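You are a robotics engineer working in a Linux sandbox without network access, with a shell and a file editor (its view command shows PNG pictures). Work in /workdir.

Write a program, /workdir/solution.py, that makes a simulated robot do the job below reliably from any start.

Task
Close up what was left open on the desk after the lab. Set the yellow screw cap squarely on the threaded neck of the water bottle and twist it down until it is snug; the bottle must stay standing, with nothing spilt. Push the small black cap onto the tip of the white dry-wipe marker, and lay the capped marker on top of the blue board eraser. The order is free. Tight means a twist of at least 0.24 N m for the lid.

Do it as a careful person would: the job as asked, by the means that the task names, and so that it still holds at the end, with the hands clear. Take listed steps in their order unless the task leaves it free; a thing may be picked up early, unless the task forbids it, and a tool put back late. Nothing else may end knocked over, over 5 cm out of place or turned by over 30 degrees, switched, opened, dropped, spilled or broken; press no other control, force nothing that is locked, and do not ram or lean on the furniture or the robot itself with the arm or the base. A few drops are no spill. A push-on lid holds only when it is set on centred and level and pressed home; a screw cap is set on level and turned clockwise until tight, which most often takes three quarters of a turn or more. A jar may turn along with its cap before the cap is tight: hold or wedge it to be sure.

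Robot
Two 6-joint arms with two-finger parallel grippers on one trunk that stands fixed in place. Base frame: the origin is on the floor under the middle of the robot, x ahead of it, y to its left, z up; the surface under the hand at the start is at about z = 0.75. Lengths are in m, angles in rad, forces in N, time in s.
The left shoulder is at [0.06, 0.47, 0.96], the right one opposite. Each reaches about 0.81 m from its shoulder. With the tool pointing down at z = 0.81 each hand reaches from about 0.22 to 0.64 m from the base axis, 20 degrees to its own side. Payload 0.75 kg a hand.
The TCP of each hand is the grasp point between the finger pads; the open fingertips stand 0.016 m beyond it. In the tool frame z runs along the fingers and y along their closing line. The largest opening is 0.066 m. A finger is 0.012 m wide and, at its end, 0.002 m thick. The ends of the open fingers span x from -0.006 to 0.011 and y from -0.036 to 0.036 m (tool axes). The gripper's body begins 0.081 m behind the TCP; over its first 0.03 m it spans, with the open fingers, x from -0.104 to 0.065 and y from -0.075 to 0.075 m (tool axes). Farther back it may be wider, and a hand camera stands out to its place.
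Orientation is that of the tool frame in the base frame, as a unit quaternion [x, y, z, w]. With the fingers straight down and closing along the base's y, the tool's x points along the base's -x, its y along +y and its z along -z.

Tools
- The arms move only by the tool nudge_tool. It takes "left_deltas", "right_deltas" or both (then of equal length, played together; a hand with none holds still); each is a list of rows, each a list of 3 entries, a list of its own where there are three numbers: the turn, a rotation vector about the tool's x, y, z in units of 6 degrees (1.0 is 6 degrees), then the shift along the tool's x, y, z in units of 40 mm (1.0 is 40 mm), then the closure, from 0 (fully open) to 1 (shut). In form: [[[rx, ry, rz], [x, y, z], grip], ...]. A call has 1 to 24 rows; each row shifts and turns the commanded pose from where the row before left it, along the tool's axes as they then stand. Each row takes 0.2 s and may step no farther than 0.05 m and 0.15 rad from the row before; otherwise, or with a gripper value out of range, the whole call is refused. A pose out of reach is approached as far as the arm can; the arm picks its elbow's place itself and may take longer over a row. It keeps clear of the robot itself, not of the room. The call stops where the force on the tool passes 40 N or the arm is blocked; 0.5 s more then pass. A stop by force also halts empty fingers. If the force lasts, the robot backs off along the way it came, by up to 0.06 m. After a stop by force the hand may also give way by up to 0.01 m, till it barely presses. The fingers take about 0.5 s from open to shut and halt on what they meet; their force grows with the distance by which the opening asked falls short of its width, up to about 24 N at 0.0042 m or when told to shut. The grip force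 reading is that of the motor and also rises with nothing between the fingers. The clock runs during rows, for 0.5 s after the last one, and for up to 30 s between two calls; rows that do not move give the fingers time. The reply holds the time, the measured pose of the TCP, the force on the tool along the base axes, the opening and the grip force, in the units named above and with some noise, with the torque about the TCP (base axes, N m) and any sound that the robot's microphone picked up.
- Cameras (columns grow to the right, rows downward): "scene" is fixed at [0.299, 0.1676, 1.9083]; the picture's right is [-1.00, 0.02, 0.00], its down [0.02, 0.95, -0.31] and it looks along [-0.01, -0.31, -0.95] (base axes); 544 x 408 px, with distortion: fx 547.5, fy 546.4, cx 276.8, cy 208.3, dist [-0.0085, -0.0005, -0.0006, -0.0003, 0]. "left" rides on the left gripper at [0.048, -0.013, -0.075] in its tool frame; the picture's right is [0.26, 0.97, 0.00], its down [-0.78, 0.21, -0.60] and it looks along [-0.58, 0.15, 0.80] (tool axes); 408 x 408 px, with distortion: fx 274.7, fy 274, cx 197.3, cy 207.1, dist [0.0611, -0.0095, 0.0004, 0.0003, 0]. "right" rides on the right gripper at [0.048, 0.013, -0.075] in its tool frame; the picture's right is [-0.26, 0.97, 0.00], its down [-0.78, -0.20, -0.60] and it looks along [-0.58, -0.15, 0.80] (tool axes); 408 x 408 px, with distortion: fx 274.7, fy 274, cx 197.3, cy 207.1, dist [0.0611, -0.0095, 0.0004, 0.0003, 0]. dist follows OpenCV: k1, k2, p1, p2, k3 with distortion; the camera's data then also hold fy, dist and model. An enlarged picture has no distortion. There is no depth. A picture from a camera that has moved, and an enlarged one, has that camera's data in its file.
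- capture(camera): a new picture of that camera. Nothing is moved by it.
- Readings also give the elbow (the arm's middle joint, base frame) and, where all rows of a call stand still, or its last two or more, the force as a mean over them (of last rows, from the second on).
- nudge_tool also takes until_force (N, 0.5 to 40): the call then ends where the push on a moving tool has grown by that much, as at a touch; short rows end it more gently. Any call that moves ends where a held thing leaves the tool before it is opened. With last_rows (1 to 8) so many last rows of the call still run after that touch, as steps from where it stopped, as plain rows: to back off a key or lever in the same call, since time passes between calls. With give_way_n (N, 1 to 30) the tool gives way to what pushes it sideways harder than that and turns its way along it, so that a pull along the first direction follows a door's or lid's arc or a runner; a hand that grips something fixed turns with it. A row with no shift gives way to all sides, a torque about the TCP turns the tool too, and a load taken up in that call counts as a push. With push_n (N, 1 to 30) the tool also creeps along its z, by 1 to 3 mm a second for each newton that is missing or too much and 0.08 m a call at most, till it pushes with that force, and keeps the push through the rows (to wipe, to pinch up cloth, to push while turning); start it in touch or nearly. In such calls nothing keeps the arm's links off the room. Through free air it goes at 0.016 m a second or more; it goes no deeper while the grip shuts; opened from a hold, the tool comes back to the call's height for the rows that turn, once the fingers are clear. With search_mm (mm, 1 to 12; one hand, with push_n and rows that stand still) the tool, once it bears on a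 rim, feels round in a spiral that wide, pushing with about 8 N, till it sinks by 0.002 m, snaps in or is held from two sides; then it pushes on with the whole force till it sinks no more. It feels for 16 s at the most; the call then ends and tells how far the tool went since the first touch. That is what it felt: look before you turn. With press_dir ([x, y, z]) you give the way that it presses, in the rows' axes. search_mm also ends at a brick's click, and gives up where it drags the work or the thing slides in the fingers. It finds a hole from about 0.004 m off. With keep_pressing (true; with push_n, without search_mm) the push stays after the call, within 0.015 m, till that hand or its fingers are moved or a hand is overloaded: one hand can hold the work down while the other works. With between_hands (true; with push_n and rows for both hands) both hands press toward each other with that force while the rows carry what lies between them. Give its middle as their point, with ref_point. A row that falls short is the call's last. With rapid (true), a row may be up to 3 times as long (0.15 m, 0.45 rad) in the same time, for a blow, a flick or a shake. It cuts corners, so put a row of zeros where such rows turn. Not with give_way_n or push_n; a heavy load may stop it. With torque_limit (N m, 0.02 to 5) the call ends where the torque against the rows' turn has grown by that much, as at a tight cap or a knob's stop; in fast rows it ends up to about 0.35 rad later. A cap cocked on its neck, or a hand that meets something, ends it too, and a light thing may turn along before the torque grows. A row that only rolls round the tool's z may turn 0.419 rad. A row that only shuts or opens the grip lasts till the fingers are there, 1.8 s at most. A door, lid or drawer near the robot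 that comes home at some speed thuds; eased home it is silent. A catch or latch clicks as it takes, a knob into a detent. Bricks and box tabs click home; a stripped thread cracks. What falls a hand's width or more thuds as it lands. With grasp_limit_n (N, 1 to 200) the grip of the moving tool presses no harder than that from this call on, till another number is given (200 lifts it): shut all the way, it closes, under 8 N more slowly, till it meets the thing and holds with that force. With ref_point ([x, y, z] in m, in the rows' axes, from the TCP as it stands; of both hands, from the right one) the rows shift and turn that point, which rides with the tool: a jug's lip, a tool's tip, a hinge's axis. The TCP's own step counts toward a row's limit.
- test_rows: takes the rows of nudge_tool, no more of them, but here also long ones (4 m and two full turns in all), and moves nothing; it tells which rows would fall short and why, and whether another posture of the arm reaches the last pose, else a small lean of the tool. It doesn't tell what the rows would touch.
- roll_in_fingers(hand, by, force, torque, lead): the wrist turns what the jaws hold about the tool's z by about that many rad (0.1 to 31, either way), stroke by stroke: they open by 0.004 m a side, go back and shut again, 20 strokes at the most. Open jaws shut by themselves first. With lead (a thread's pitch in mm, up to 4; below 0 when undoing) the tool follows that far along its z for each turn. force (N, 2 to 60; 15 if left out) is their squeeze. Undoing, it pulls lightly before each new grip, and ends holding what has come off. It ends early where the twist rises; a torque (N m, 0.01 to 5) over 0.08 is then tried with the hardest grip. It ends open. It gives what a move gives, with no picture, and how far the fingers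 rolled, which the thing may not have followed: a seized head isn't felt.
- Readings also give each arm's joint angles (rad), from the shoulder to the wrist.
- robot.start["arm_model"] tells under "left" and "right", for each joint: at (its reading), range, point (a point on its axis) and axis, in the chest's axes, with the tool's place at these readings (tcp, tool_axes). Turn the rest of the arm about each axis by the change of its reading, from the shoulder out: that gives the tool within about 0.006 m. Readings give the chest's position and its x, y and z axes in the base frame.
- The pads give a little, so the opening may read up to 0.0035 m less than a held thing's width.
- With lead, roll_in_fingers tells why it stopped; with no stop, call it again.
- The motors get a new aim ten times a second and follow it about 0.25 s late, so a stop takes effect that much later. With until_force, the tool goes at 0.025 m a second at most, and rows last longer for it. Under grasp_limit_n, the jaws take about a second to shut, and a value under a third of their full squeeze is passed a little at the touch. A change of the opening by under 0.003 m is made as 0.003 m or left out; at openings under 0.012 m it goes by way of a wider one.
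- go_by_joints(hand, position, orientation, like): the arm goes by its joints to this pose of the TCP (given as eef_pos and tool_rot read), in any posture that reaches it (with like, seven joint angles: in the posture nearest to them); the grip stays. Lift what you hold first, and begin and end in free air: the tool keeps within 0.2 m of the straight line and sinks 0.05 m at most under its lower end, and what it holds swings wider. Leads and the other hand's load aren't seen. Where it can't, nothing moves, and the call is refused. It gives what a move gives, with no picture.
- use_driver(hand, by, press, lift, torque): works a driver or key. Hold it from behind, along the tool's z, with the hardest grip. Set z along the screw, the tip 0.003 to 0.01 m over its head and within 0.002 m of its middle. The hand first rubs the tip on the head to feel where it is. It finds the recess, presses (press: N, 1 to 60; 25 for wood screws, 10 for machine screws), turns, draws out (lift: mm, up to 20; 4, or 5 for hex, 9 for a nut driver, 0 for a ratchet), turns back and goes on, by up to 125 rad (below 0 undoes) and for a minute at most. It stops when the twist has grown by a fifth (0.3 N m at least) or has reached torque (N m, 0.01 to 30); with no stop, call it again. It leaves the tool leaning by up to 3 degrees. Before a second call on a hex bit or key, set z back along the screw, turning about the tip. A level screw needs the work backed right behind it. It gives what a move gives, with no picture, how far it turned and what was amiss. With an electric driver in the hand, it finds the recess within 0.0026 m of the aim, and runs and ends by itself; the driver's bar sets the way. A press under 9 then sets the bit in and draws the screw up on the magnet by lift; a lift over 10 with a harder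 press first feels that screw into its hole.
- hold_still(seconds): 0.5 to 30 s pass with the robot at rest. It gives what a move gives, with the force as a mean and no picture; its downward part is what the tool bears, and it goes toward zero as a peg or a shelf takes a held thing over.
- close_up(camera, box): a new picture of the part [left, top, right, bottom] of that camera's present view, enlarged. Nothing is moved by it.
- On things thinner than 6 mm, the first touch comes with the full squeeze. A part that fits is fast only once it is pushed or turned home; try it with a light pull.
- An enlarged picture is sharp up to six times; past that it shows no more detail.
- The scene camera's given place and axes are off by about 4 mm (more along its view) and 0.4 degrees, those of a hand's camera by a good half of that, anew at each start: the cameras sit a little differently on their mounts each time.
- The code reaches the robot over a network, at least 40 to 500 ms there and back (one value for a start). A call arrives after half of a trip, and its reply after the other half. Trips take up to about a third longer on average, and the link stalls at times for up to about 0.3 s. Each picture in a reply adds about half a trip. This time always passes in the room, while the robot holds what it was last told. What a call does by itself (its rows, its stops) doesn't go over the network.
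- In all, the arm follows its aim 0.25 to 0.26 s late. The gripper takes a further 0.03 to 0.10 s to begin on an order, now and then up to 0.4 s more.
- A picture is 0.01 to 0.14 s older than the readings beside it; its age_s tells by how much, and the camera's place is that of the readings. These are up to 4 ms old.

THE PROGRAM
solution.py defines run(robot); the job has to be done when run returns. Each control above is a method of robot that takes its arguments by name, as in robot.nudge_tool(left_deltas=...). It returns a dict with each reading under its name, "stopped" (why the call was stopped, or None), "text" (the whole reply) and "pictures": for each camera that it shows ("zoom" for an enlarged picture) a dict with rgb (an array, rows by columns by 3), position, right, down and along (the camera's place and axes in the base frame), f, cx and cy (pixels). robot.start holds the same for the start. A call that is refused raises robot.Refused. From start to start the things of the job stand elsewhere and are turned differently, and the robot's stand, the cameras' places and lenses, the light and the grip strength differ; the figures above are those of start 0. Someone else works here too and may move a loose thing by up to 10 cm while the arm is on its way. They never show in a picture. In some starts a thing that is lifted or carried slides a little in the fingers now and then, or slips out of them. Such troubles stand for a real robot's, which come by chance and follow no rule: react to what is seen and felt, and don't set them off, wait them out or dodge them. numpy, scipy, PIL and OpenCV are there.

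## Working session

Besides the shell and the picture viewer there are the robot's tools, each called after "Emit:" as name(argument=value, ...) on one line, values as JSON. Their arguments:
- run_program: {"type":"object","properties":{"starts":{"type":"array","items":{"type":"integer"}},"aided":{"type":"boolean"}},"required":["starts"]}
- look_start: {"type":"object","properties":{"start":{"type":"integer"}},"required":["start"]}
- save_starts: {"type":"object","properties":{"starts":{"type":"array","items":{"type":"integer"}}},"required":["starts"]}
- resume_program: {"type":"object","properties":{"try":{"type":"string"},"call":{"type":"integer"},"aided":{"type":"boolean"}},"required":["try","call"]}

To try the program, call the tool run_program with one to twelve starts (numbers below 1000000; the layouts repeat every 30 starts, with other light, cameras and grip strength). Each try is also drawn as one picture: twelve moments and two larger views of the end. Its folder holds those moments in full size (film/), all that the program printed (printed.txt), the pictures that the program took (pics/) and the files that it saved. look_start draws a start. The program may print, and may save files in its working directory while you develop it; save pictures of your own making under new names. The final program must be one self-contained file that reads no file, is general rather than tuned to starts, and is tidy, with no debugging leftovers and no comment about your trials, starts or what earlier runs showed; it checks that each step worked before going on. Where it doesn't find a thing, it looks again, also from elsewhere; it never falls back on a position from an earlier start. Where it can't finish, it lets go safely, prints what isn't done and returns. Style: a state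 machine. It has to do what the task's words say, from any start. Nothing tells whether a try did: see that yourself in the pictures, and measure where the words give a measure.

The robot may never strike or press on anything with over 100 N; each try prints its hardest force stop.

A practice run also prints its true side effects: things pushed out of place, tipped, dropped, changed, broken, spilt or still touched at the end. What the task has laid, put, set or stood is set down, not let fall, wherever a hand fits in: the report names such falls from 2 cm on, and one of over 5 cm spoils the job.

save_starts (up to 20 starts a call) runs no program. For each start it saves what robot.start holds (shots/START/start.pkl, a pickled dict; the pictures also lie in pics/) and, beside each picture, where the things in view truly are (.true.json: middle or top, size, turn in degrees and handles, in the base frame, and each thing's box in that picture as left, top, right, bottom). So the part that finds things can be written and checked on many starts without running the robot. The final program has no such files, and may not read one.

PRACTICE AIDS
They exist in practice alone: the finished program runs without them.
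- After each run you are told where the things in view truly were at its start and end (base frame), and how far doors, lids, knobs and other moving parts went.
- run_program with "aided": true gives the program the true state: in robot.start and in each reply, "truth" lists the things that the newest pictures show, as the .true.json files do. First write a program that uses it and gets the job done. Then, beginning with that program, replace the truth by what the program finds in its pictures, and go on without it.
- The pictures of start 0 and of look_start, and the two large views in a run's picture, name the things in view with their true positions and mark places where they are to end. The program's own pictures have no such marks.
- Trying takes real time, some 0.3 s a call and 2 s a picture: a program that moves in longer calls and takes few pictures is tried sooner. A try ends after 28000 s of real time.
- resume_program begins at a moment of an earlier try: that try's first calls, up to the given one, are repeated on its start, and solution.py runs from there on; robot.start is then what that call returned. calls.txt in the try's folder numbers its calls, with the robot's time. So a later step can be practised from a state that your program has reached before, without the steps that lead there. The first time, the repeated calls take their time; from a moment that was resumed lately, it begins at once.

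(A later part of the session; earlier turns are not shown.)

Emit:
run_program(starts=[420,424,429,432,435,436,439,442,446,448])

```text
start 420: the program ran to its end; ended at 606 s after 488 calls; force stops 0; side effects: none; picture: runs/044_start420/film.png
truly, at the start (base frame, m): dry-wipe marker middle [0.541, -0.073, 0.758], turned -45.0 degrees; board eraser middle [0.289, -0.226, 0.764], turned 99.0 degrees; water bottle middle [0.316, -0.366, 0.856], turned -38.0 degrees; microphone mute key middle [0.264, -0.54, 0.925], slid to -0.0 (shut 0.0, open 0.002); microphone head middle [0.264, -0.54, 0.87], turned to -0.0 degrees (shut 0.0, open 35.0); monitor screen middle [0.565, -0.657, 1.033], turned to -0.0 degrees (shut 0.0, open 15.0); kit leaflet middle [0.386, -0.443, 0.751], its own corners [[0.296, -0.453, 0.75], [0.366, -0.531, 0.751], [0.476, -0.432, 0.75], [0.406, -0.354, 0.75]], 100% lying open; desk microphone middle [0.264, -0.54, 0.8], turned -45.0 degrees; lid middle [0.24, -0.311, 0.756], turned -45.0 degrees; phone home key middle [0.503, -0.433, 0.761], slid to -0.0 (shut 0.0, open 0.002); microphone cord middle [0.398, -0.617, 0.781]; pen middle [0.534, -0.489, 0.765], turned -42.0 degrees; mobile phone middle [0.55, -0.479, 0.755], turned -45.0 degrees; white bottle cap middle [0.301, -0.654, 0.76], turned -45.0 degrees; paper scrap middle [0.38, -0.663, 0.751], its own corners [[0.349, -0.644, 0.751], [0.374, -0.698, 0.751], [0.41, -0.681, 0.751], [0.385, -0.627, 0.75]], 100% lying open; blue toy car middle [0.172, -0.649, 0.762], turned -146.0 degrees
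truly, at the end (base frame, m): dry-wipe marker middle [0.284, -0.217, 0.787], turned 10.0 degrees; board eraser middle [0.289, -0.226, 0.764], turned 99.0 degrees; water bottle middle [0.318, -0.366, 0.856], turned -41.0 degrees; lid middle [0.318, -0.366, 0.96], turned 62.0 degrees; microphone mute key middle [0.264, -0.54, 0.925], slid to -0.0 (shut 0.0, open 0.002); microphone head middle [0.264, -0.54, 0.87], turned to -0.0 degrees (shut 0.0, open 35.0); marker cap middle [0.275, -0.163, 0.788], turned -170.0 degrees; kit leaflet middle [0.386, -0.443, 0.751], its own corners [[0.296, -0.453, 0.75], [0.366, -0.531, 0.751], [0.476, -0.432, 0.75], [0.406, -0.354, 0.75]], 100% lying open; desk microphone middle [0.264, -0.54, 0.8], turned -45.0 degrees; phone home key middle [0.503, -0.433, 0.761], slid to -0.0 (shut 0.0, open 0.002)
truly, parts that move: microphone mute key slides from 0 (shut) to 2 (open) mm: -0 at the start, -0 to -0 on the way, -0 at the end; microphone head turns from 0 (shut) to 35 (open) degrees: -0 at the start, -0 to -0 on the way, -0 at the end; monitor screen turns from 0 (shut) to 15 (open) degrees: -0 at the start, -0 to -0 on the way, -0 at the end; phone home key slides from 0 (shut) to 2 (open) mm: -0 at the start, -0 to -0 on the way, -0 at the end; top left desk drawer slides from 0 (shut) to 400 (open) mm: 0 at the start, 0 to 0 on the way, 0 at the end; blue car rear right wheel turns from 0 (shut) to 360 (open) degrees: 2.1 at the start, 2.1 to 2.1 on the way, 2.1 at the end; middle left desk drawer slides from 0 (shut) to 400 (open) mm: 0 at the start, 0 to 0 on the way, 0 at the end

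start 424: the program ran to its end; ended at 542 s after 539 calls; force stops 0; side effects: none; picture: runs/044_start424/film.png
truly, at the start (base frame, m): dry-wipe marker middle [0.541, -0.073, 0.758], turned -45.0 degrees; board eraser middle [0.326, -0.247, 0.764], turned 71.0 degrees; water bottle middle [0.264, -0.399, 0.856], turned -95.0 degrees; microphone mute key middle [0.264, -0.54, 0.925], slid to -0.0 (shut 0.0, open 0.002); microphone head middle [0.264, -0.54, 0.87], turned to -0.0 degrees (shut 0.0, open 35.0); kit leaflet middle [0.386, -0.443, 0.751], its own corners [[0.296, -0.453, 0.75], [0.366, -0.531, 0.751], [0.476, -0.432, 0.75], [0.406, -0.354, 0.75]], 100% lying open; desk microphone middle [0.264, -0.54, 0.8], turned -45.0 degrees; monitor screen middle [0.565, -0.657, 1.033], turned to -0.0 degrees (shut 0.0, open 15.0); phone home key middle [0.503, -0.433, 0.761], slid to -0.0 (shut 0.0, open 0.002); marker cap middle [0.383, -0.128, 0.767], turned -45.0 degrees; microphone cord middle [0.398, -0.617, 0.781]; pen middle [0.534, -0.489, 0.765], turned -42.0 degrees
truly, at the end (base frame, m): dry-wipe marker middle [0.33, -0.238, 0.787], turned -19.0 degrees; board eraser middle [0.326, -0.247, 0.764], turned 71.0 degrees; water bottle middle [0.267, -0.401, 0.856], turned -98.0 degrees; lid middle [0.267, -0.401, 0.96], turned 61.0 degrees; microphone mute key middle [0.264, -0.54, 0.925], slid to -0.0 (shut 0.0, open 0.002); microphone head middle [0.264, -0.54, 0.87], turned to -0.0 degrees (shut 0.0, open 35.0); marker cap middle [0.348, -0.185, 0.788], turned 161.0 degrees; kit leaflet middle [0.386, -0.443, 0.751], its own corners [[0.296, -0.453, 0.75], [0.366, -0.531, 0.751], [0.476, -0.432, 0.75], [0.406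, -0.354, 0.75]], 100% lying open; desk microphone middle [0.264, -0.54, 0.8], turned -45.0 degrees; phone home key middle [0.503, -0.433, 0.761], slid to -0.0 (shut 0.0, open 0.002); monitor screen middle [0.565, -0.657, 1.033], turned to -0.0 degrees (shut 0.0, open 15.0)
truly, parts that move: microphone mute key slides from 0 (shut) to 2 (open) mm: -0 at the start, -0 to -0 on the way, -0 at the end; microphone head turns from 0 (shut) to 35 (open) degrees: -0 at the start, -0 to -0 on the way, -0 at the end; monitor screen turns from 0 (shut) to 15 (open) degrees: -0 at the start, -0 to -0 on the way, -0 at the end; phone home key slides from 0 (shut) to 2 (open) mm: -0 at the start, -0 to -0 on the way, -0 at the end; top left desk drawer slides from 0 (shut) to 400 (open) mm: 0 at the start, 0 to 0 on the way, 0 at the end; blue car rear right wheel turns from 0 (shut) to 360 (open) degrees: 2.1 at the start, 2.1 to 2.1 on the way, 2.1 at the end; middle left desk drawer slides from 0 (shut) to 400 (open) mm: 0 at the start, 0 to 0 on the way, 0 at the end

start 429: the program ran to its end; ended at 599 s after 461 calls; force stops 0; side effects: none; picture: runs/044_start429/film.png
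truly, at the start (base frame, m): dry-wipe marker middle [0.541, -0.073, 0.758], turned -45.0 degrees; board eraser middle [0.278, -0.207, 0.764], turned 167.0 degrees; water bottle middle [0.402, -0.24, 0.856], turned 32.0 degrees; microphone mute key middle [0.264, -0.539, 0.925], slid to -0.0 (shut 0.0, open 0.002); microphone head middle [0.264, -0.539, 0.87], turned to -0.0 degrees (shut 0.0, open 35.0); lid middle [0.241, -0.311, 0.756], turned -45.0 degrees; marker cap middle [0.383, -0.128, 0.767], turned -45.0 degrees; kit leaflet middle [0.386, -0.442, 0.751], its own corners [[0.296, -0.453, 0.75], [0.366, -0.531, 0.751], [0.476, -0.432, 0.75], [0.406, -0.354, 0.75]], 100% lying open
truly, at the end (base frame, m): dry-wipe marker middle [0.268, -0.203, 0.787], turned 77.0 degrees; board eraser middle [0.278, -0.207, 0.764], turned 167.0 degrees; water bottle middle [0.404, -0.245, 0.856], turned 30.0 degrees; lid middle [0.404, -0.245, 0.96], turned 78.0 degrees; microphone mute key middle [0.264, -0.539, 0.925], slid to -0.0 (shut 0.0, open 0.002); microphone head middle [0.264, -0.539, 0.87], turned to -0.0 degrees (shut 0.0, open 35.0); marker cap middle [0.214, -0.191, 0.788], turned -103.0 degrees; kit leaflet middle [0.386, -0.442, 0.751], its own corners [[0.296, -0.453, 0.75], [0.366, -0.531, 0.751], [0.476, -0.432, 0.75], [0.406, -0.354, 0.75]], 100% lying open; desk microphone middle [0.264, -0.539, 0.8], turned -45.0 degrees; phone home key middle [0.504, -0.433, 0.761], slid to -0.0 (shut 0.0, open 0.002)
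truly, parts that move: microphone mute key slides from 0 (shut) to 2 (open) mm: -0 at the start, -0 to -0 on the way, -0 at the end; microphone head turns from 0 (shut) to 35 (open) degrees: -0 at the start, -0 to -0 on the way, -0 at the end; monitor screen turns from 0 (shut) to 15 (open) degrees: -0 at the start, -0 to -0 on the way, -0 at the end; phone home key slides from 0 (shut) to 2 (open) mm: -0 at the start, -0 to -0 on the way, -0 at the end; top left desk drawer slides from 0 (shut) to 400 (open) mm: 0 at the start, 0 to 0 on the way, 0 at the end; blue car rear right wheel turns from 0 (shut) to 360 (open) degrees: 2.1 at the start, 2.1 to 2.1 on the way, 2.1 at the end; middle left desk drawer slides from 0 (shut) to 400 (open) mm: 0 at the start, 0 to 0 on the way, 0 at the end

start 432: the program ran to its end; ended at 533 s after 525 calls; force stops 0; side effects: none; picture: runs/044_start432/film.png
truly, at the start (base frame, m): dry-wipe marker middle [0.541, -0.073, 0.758], turned -45.0 degrees; board eraser middle [0.412, -0.213, 0.764], turned -55.0 degrees; water bottle middle [0.325, -0.288, 0.856], turned -4.0 degrees; microphone mute key middle [0.264, -0.539, 0.925], slid to -0.0 (shut 0.0, open 0.002); microphone head middle [0.264, -0.539, 0.87], turned to -0.0 degrees (shut 0.0, open 35.0); monitor screen middle [0.565, -0.657, 1.033], turned to -0.0 degrees (shut 0.0, open 15.0); desk microphone middle [0.264, -0.539, 0.8], turned -45.0 degrees; lid middle [0.241, -0.311, 0.756], turned -45.0 degrees; kit leaflet middle [0.386, -0.442, 0.751], its own corners [[0.296, -0.453, 0.75], [0.366, -0.531, 0.751], [0.476, -0.432, 0.75], [0.406, -0.354, 0.75]], 100% lying open; microphone cord middle [0.398, -0.617, 0.781]; phone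 home key middle [0.504, -0.433, 0.761], slid to -0.0 (shut 0.0, open 0.002); white bottle cap middle [0.301, -0.654, 0.76], turned -45.0 degrees
truly, at the end (base frame, m): dry-wipe marker middle [0.403, -0.206, 0.787], turned 35.0 degrees; board eraser middle [0.412, -0.213, 0.764], turned -55.0 degrees; water bottle middle [0.328, -0.287, 0.856], turned -6.0 degrees; lid middle [0.328, -0.287, 0.96], turned 78.0 degrees; microphone mute key middle [0.264, -0.539, 0.925], slid to -0.0 (shut 0.0, open 0.002); microphone head middle [0.264, -0.539, 0.87], turned to -0.0 degrees (shut 0.0, open 35.0); marker cap middle [0.372, -0.16, 0.787], turned 35.0 degrees; kit leaflet middle [0.386, -0.442, 0.751], its own corners [[0.296, -0.453, 0.75], [0.366, -0.531, 0.751], [0.476, -0.432, 0.75], [0.406, -0.354, 0.75]], 100% lying open; desk microphone middle [0.264, -0.539, 0.8], turned -45.0 degrees; phone home key middle [0.504, -0.433, 0.761], slid to -0.0 (shut 0.0, open 0.002); monitor screen middle [0.565, -0.657, 1.033], turned to -0.0 degrees (shut 0.0, open 15.0)
truly, parts that move: microphone mute key slides from 0 (shut) to 2 (open) mm: -0 at the start, -0 to -0 on the way, -0 at the end; microphone head turns from 0 (shut) to 35 (open) degrees: -0 at the start, -0 to -0 on the way, -0 at the end; monitor screen turns from 0 (shut) to 15 (open) degrees: -0 at the start, -0 to -0 on the way, -0 at the end; phone home key slides from 0 (shut) to 2 (open) mm: -0 at the start, -0 to -0 on the way, -0 at the end; top left desk drawer slides from 0 (shut) to 400 (open) mm: 0 at the start, 0 to 0 on the way, 0 at the end; middle left desk drawer slides from 0 (shut) to 400 (open) mm: 0 at the start, 0 to 0 on the way, 0 at the end

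start 435: the program ran to its end; ended at 774 s after 482 calls; force stops 0; side effects: none; picture: runs/044_start435/film.png
truly, at the start (base frame, m): dry-wipe marker middle [0.541, -0.073, 0.758], turned -45.0 degrees; board eraser middle [0.432, -0.214, 0.764], turned 18.0 degrees; water bottle middle [0.31, -0.337, 0.856], turned -135.0 degrees; microphone mute key middle [0.264, -0.54, 0.925], slid to -0.0 (shut 0.0, open 0.002); microphone head middle [0.264, -0.54, 0.87], turned to -0.0 degrees (shut 0.0, open 35.0); monitor screen middle [0.565, -0.657, 1.033], turned to -0.0 degrees (shut 0.0, open 15.0); desk microphone middle [0.264, -0.54, 0.8], turned -45.0 degrees; lid middle [0.24, -0.311, 0.756], turned -45.0 degrees; kit leaflet middle [0.386, -0.443, 0.751], its own corners [[0.296, -0.453, 0.75], [0.366, -0.531, 0.751], [0.476, -0.432, 0.75], [0.406, -0.354, 0.75]], 100% lying open; microphone cord middle [0.398, -0.617, 0.781]
truly, at the end (base frame, m): dry-wipe marker middle [0.424, -0.216, 0.787], turned 110.0 degrees; board eraser middle [0.432, -0.214, 0.764], turned 18.0 degrees; water bottle middle [0.309, -0.339, 0.856], turned -137.0 degrees; lid middle [0.309, -0.339, 0.96], turned 78.0 degrees; microphone mute key middle [0.264, -0.54, 0.925], slid to -0.0 (shut 0.0, open 0.002); microphone head middle [0.264, -0.54, 0.87], turned to -0.0 degrees (shut 0.0, open 35.0); marker cap middle [0.371, -0.233, 0.787], turned 110.0 degrees; kit leaflet middle [0.386, -0.443, 0.751], its own corners [[0.296, -0.453, 0.75], [0.366, -0.531, 0.751], [0.476, -0.432, 0.75], [0.406, -0.354, 0.75]], 100% lying open; desk microphone middle [0.264, -0.54, 0.8], turned -45.0 degrees; phone home key middle [0.503, -0.433, 0.761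], slid to -0.0 (shut 0.0, open 0.002); monitor screen middle [0.565, -0.657, 1.033], turned to -0.0 degrees (shut 0.0, open 15.0)
truly, parts that move: microphone mute key slides from 0 (shut) to 2 (open) mm: -0 at the start, -0 to -0 on the way, -0 at the end; microphone head turns from 0 (shut) to 35 (open) degrees: -0 at the start, -0 to -0 on the way, -0 at the end; monitor screen turns from 0 (shut) to 15 (open) degrees: -0 at the start, -0 to -0 on the way, -0 at the end; monitor power key slides from 0 (shut) to 2 (open) mm: -0 at the start, -0 to -0 on the way, -0 at the end; phone home key slides from 0 (shut) to 2 (open) mm: -0 at the start, -0 to -0 on the way, -0 at the end; top left desk drawer slides from 0 (shut) to 400 (open) mm: 0 at the start, 0 to 0 on the way, 0 at the end; blue car rear right wheel turns from 0 (shut) to 360 (open) degrees: 2.1 at the start, 2.1 to 2.1 on the way, 2.1 at the end; middle left desk drawer slides from 0 (shut) to 400 (open) mm: 0 at the start, 0 to 0 on the way, 0 at the end

start 436: the program ran to its end; ended at 672 s after 588 calls; force stops 0; side effects: none; picture: runs/044_start436/film.png
truly, at the start (base frame, m): dry-wipe marker middle [0.541, -0.073, 0.758], turned -45.0 degrees; board eraser middle [0.314, -0.194, 0.764], turned 53.0 degrees; water bottle middle [0.452, -0.279, 0.856], turned 26.0 degrees; microphone mute key middle [0.264, -0.54, 0.925], slid to -0.0 (shut 0.0, open 0.002); microphone head middle [0.264, -0.54, 0.87], turned to -0.0 degrees (shut 0.0, open 35.0); monitor screen middle [0.565, -0.657, 1.033], turned to -0.0 degrees (shut 0.0, open 15.0); kit leaflet middle [0.386, -0.443, 0.751], its own corners [[0.296, -0.453, 0.75], [0.366, -0.531, 0.751],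 [0.476, -0.432, 0.75], [0.406, -0.354, 0.75]], 100% lying open; desk microphone middle [0.264, -0.54, 0.8], turned -45.0 degrees; microphone cord middle [0.398, -0.617, 0.781]; phone home key middle [0.503, -0.433, 0.761], slid to -0.0 (shut 0.0, open 0.002); lid middle [0.24, -0.311, 0.756], turned -45.0 degrees; pen middle [0.534, -0.489, 0.765], turned -42.0 degrees; white bottle cap middle [0.301, -0.654, 0.76], turned -45.0 degrees; mobile phone middle [0.55, -0.479, 0.755], turned -45.0 degrees
truly, at the end (base frame, m): dry-wipe marker middle [0.32, -0.185, 0.787], turned -37.0 degrees; board eraser middle [0.314, -0.194, 0.764], turned 53.0 degrees; water bottle middle [0.456, -0.281, 0.856], turned 19.0 degrees; lid middle [0.456, -0.281, 0.96], turned 40.0 degrees; microphone mute key middle [0.264, -0.54, 0.925], slid to -0.0 (shut 0.0, open 0.002); microphone head middle [0.264, -0.54, 0.87], turned to -0.0 degrees (shut 0.0, open 35.0); marker cap middle [0.354, -0.141, 0.787], turned -37.0 degrees; kit leaflet middle [0.386, -0.443, 0.751], its own corners [[0.296, -0.453, 0.75], [0.366, -0.531, 0.751], [0.476, -0.432, 0.75], [0.406, -0.354, 0.75]], 100% lying open; desk microphone middle [0.264, -0.54, 0.8], turned -45.0 degrees; phone home key middle [0.503, -0.433, 0.761], slid to -0.0 (shut 0.0, open 0.002)
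truly, parts that move: microphone mute key slides from 0 (shut) to 2 (open) mm: -0 at the start, -0 to -0 on the way, -0 at the end; microphone head turns from 0 (shut) to 35 (open) degrees: -0 at the start, -0 to -0 on the way, -0 at the end; monitor screen turns from 0 (shut) to 15 (open) degrees: -0 at the start, -0 to -0 on the way, -0 at the end; phone home key slides from 0 (shut) to 2 (open) mm: -0 at the start, -0 to -0 on the way, -0 at the end; top left desk drawer slides from 0 (shut) to 400 (open) mm: 0 at the start, 0 to 0 on the way, 0 at the end; blue car rear right wheel turns from 0 (shut) to 360 (open) degrees: 2.1 at the start, 2.1 to 2.1 on the way, 2.1 at the end; middle left desk drawer slides from 0 (shut) to 400 (open) mm: 0 at the start, 0 to 0 on the way, 0 at the end

start 439: the program ran to its end; ended at 607 s after 426 calls; force stops 0; side effects: none; picture: runs/044_start439/film.png
truly, at the start (base frame, m): dry-wipe marker middle [0.541, -0.073, 0.758], turned -45.0 degrees; board eraser middle [0.453, -0.204, 0.764], turned -8.0 degrees; water bottle middle [0.253, -0.223, 0.856], turned -24.0 degrees; microphone mute key middle [0.264, -0.54, 0.925], slid to -0.0 (shut 0.0, open 0.002); microphone head middle [0.264, -0.54, 0.87], turned to -0.0 degrees (shut 0.0, open 35.0); lid middle [0.24, -0.311, 0.756], turned -45.0 degrees
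truly, at the end (base frame, m): dry-wipe marker middle [0.444, -0.205, 0.787], turned 83.0 degrees; board eraser middle [0.453, -0.205, 0.764], turned -7.0 degrees; water bottle middle [0.254, -0.223, 0.856], turned -22.0 degrees; lid middle [0.254, -0.223, 0.96], turned 81.0 degrees; microphone mute key middle [0.264, -0.54, 0.925], slid to -0.0 (shut 0.0, open 0.002); microphone head middle [0.264, -0.54, 0.87], turned to -0.0 degrees (shut 0.0, open 35.0); marker cap middle [0.389, -0.197, 0.788], turned 83.0 degrees; kit leaflet middle [0.386, -0.443, 0.751], its own corners [[0.296, -0.453, 0.75], [0.366, -0.531, 0.751], [0.476, -0.432, 0.75], [0.406, -0.354, 0.75]], 100% lying open; desk microphone middle [0.264, -0.54, 0.8], turned -45.0 degrees; phone home key middle [0.503, -0.433, 0.761], slid to -0.0 (shut 0.0, open 0.002); monitor screen middle [0.565, -0.657, 1.033], turned to -0.0 degrees (shut 0.0, open 15.0)
truly, parts that move: microphone mute key slides from 0 (shut) to 2 (open) mm: -0 at the start, -0 to -0 on the way, -0 at the end; microphone head turns from 0 (shut) to 35 (open) degrees: -0 at the start, -0 to -0 on the way, -0 at the end; monitor screen turns from 0 (shut) to 15 (open) degrees: -0 at the start, -0 to -0 on the way, -0 at the end; phone home key slides from 0 (shut) to 2 (open) mm: -0 at the start, -0 to -0 on the way, -0 at the end; top left desk drawer slides from 0 (shut) to 400 (open) mm: 0 at the start, 0 to 0 on the way, 0 at the end; middle left desk drawer slides from 0 (shut) to 400 (open) mm: 0 at the start, 0 to 0 on the way, 0 at the end

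start 442: the program ran to its end; ended at 502 s after 499 calls; force stops 0; side effects: none; picture: runs/044_start442/film.png
truly, at the start (base frame, m): dry-wipe marker middle [0.541, -0.073, 0.758], turned -45.0 degrees; board eraser middle [0.393, -0.235, 0.764], turned -61.0 degrees; water bottle middle [0.303, -0.348, 0.856], turned -56.0 degrees; microphone mute key middle [0.264, -0.54, 0.925], slid to -0.0 (shut 0.0, open 0.002); microphone head middle [0.264, -0.54, 0.87], turned to -0.0 degrees (shut 0.0, open 35.0); lid middle [0.24, -0.311, 0.756], turned -45.0 degrees; desk microphone middle [0.264, -0.54, 0.8], turned -45.0 degrees; kit leaflet middle [0.386, -0.443, 0.751], its own corners [[0.296, -0.453, 0.75], [0.366, -0.531, 0.751], [0.476, -0.432, 0.75], [0.406, -0.354, 0.75]], 100% lying open; monitor screen middle [0.565, -0.657, 1.033], turned to -0.0 degrees (shut 0.0, open 15.0); phone home key middle [0.503, -0.433, 0.761], slid to -0.0 (shut 0.0, open 0.002); microphone cord middle [0.398, -0.617, 0.781]; blue car rear right wheel middle [0.185, -0.628, 0.756], turned to 2.1 degrees (shut 0.0, open 360.0); white bottle cap middle [0.301, -0.654, 0.76], turned -45.0 degrees; marker cap middle [0.383, -0.128, 0.767], turned -45.0 degrees; pen middle [0.534, -0.489, 0.765], turned -42.0 degrees
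truly, at the end (base frame, m): dry-wipe marker middle [0.388, -0.228, 0.787], turned 29.0 degrees; board eraser middle [0.393, -0.235, 0.764], turned -61.0 degrees; water bottle middle [0.305, -0.346, 0.856], turned -56.0 degrees; lid middle [0.305, -0.346, 0.96], turned 78.0 degrees; microphone mute key middle [0.264, -0.54, 0.925], slid to -0.0 (shut 0.0, open 0.002); microphone head middle [0.264, -0.54, 0.87], turned to -0.0 degrees (shut 0.0, open 35.0); marker cap middle [0.361, -0.18, 0.788], turned -151.0 degrees; kit leaflet middle [0.386, -0.443, 0.751], its own corners [[0.296, -0.453, 0.75], [0.366, -0.531, 0.751], [0.476, -0.432, 0.75], [0.406, -0.354, 0.75]], 100% lying open; desk microphone middle [0.264, -0.54, 0.8], turned -45.0 degrees; phone home key middle [0.503, -0.433, 0.761], slid to -0.0 (shut 0.0, open 0.002)
truly, parts that move: microphone mute key slides from 0 (shut) to 2 (open) mm: -0 at the start, -0 to -0 on the way, -0 at the end; microphone head turns from 0 (shut) to 35 (open) degrees: -0 at the start, -0 to -0 on the way, -0 at the end; monitor screen turns from 0 (shut) to 15 (open) degrees: -0 at the start, -0 to -0 on the way, -0 at the end; phone home key slides from 0 (shut) to 2 (open) mm: -0 at the start, -0 to -0 on the way, -0 at the end; blue car rear right wheel turns from 0 (shut) to 360 (open) degrees: 2.1 at the start, 2.1 to 2.1 on the way, 2.1 at the end; top left desk drawer slides from 0 (shut) to 400 (open) mm: 0 at the start, 0 to 0 on the way, 0 at the end; middle left desk drawer slides from 0 (shut) to 400 (open) mm: 0 at the start, 0 to 0 on the way, 0 at the end

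start 446: the program ran to its end; ended at 681 s after 509 calls; force stops 0; side effects: none; picture: runs/044_start446/film.png
truly, at the start (base frame, m): dry-wipe marker middle [0.541, -0.073, 0.758], turned -45.0 degrees; board eraser middle [0.273, -0.212, 0.764], turned -32.0 degrees; water bottle middle [0.453, -0.249, 0.856], turned 111.0 degrees; microphone mute key middle [0.264, -0.54, 0.925], slid to -0.0 (shut 0.0, open 0.002); microphone head middle [0.264, -0.54, 0.87], turned to -0.0 degrees (shut 0.0, open 35.0); lid middle [0.24, -0.311, 0.756], turned -45.0 degrees; desk microphone middle [0.264, -0.54, 0.8], turned -45.0 degrees; monitor screen middle [0.565, -0.657, 1.033], turned to -0.0 degrees (shut 0.0, open 15.0); kit leaflet middle [0.386, -0.443, 0.751], its own corners [[0.296, -0.453, 0.75], [0.366, -0.531, 0.751], [0.476, -0.432, 0.75], [0.406, -0.354, 0.75]], 100% lying open
truly, at the end (base frame, m): dry-wipe marker middle [0.282, -0.218, 0.787], turned -120.0 degrees; board eraser middle [0.273, -0.212, 0.764], turned -32.0 degrees; water bottle middle [0.453, -0.249, 0.856], turned 109.0 degrees; lid middle [0.453, -0.249, 0.96], turned 72.0 degrees; microphone mute key middle [0.264, -0.54, 0.925], slid to -0.0 (shut 0.0, open 0.002); microphone head middle [0.264, -0.54, 0.87], turned to -0.0 degrees (shut 0.0, open 35.0); marker cap middle [0.329, -0.247, 0.789], turned -145.0 degrees; kit leaflet middle [0.386, -0.443, 0.751], its own corners [[0.296, -0.453, 0.75], [0.366, -0.531, 0.751], [0.476, -0.432, 0.75], [0.406, -0.354, 0.75]], 100% lying open; desk microphone middle [0.264, -0.54, 0.8], turned -45.0 degrees; phone home key middle [0.503, -0.433, 0.761], slid to -0.0 (shut 0.0, open 0.002); monitor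 screen middle [0.565, -0.657, 1.033], turned to -0.0 degrees (shut 0.0, open 15.0)
truly, parts that move: microphone mute key slides from 0 (shut) to 2 (open) mm: -0 at the start, -0 to -0 on the way, -0 at the end; microphone head turns from 0 (shut) to 35 (open) degrees: -0 at the start, -0 to -0 on the way, -0 at the end; monitor screen turns from 0 (shut) to 15 (open) degrees: -0 at the start, -0 to -0 on the way, -0 at the end; phone home key slides from 0 (shut) to 2 (open) mm: -0 at the start, -0 to -0 on the way, -0 at the end; top left desk drawer slides from 0 (shut) to 400 (open) mm: 0 at the start, 0 to 0 on the way, 0 at the end; blue car rear right wheel turns from 0 (shut) to 360 (open) degrees: 2.1 at the start, 2.1 to 2.1 on the way, 2.1 at the end; middle left desk drawer slides from 0 (shut) to 400 (open) mm: 0 at the start, 0 to 0 on the way, 0 at the end

start 448: the program ran to its end; ended at 538 s after 502 calls; force stops 0; side effects: none; picture: runs/044_start448/film.png
truly, at the start (base frame, m): dry-wipe marker middle [0.541, -0.073, 0.758], turned -45.0 degrees; board eraser middle [0.339, -0.078, 0.764], turned -140.0 degrees; water bottle middle [0.252, -0.422, 0.856], turned 117.0 degrees; microphone mute key middle [0.264, -0.54, 0.925], slid to -0.0 (shut 0.0, open 0.002); microphone head middle [0.264, -0.54, 0.87], turned to -0.0 degrees (shut 0.0, open 35.0); monitor screen middle [0.565, -0.657, 1.033], turned to -0.0 degrees (shut 0.0, open 15.0); kit leaflet middle [0.386, -0.443, 0.751], its own corners [[0.296, -0.453, 0.75], [0.366, -0.531, 0.751], [0.476, -0.432, 0.75], [0.406, -0.354, 0.75]], 100% lying open; lid middle [0.24, -0.311, 0.756], turned -45.0 degrees; desk microphone middle [0.264, -0.54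, 0.8], turned -45.0 degrees; phone home key middle [0.503, -0.433, 0.761], slid to -0.0 (shut 0.0, open 0.002); microphone cord middle [0.398, -0.617, 0.781]; pen middle [0.534, -0.489, 0.765], turned -42.0 degrees; mobile phone middle [0.55, -0.479, 0.755], turned -45.0 degrees; marker cap middle [0.383, -0.128, 0.767], turned -45.0 degrees; white bottle cap middle [0.301, -0.654, 0.76], turned -45.0 degrees
truly, at the end (base frame, m): dry-wipe marker middle [0.333, -0.086, 0.787], turned 131.0 degrees; board eraser middle [0.339, -0.079, 0.764], turned -140.0 degrees; water bottle middle [0.25, -0.424, 0.856], turned 114.0 degrees; lid middle [0.25, -0.424, 0.96], turned 56.0 degrees; microphone mute key middle [0.264, -0.54, 0.925], slid to -0.0 (shut 0.0, open 0.002); microphone head middle [0.264, -0.54, 0.87], turned to -0.0 degrees (shut 0.0, open 35.0); marker cap middle [0.291, -0.123, 0.788], turned -49.0 degrees; kit leaflet middle [0.386, -0.443, 0.751], its own corners [[0.296, -0.453, 0.75], [0.366, -0.531, 0.751], [0.476, -0.432, 0.75], [0.406, -0.354, 0.75]], 100% lying open; desk microphone middle [0.264, -0.54, 0.8], turned -45.0 degrees; phone home key middle [0.503, -0.433, 0.761], slid to -0.0 (shut 0.0, open 0.002); monitor screen middle [0.565, -0.657, 1.033], turned to -0.0 degrees (shut 0.0, open 15.0)
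truly, parts that move: microphone mute key slides from 0 (shut) to 2 (open) mm: -0 at the start, -0 to -0 on the way, -0 at the end; microphone head turns from 0 (shut) to 35 (open) degrees: -0 at the start, -0 to -0 on the way, -0 at the end; monitor screen turns from 0 (shut) to 15 (open) degrees: -0 at the start, -0 to -0 on the way, -0 at the end; phone home key slides from 0 (shut) to 2 (open) mm: -0 at the start, -0 to -0 on the way, -0 at the end; top left desk drawer slides from 0 (shut) to 400 (open) mm: 0 at the start, 0 to 0 on the way, 0 at the end; blue car rear right wheel turns from 0 (shut) to 360 (open) degrees: 2.1 at the start, 2.1 to 2.1 on the way, 2.1 at the end; middle left desk drawer slides from 0 (shut) to 400 (open) mm: 0 at the start, 0 to 0 on the way, 0 at the end
```

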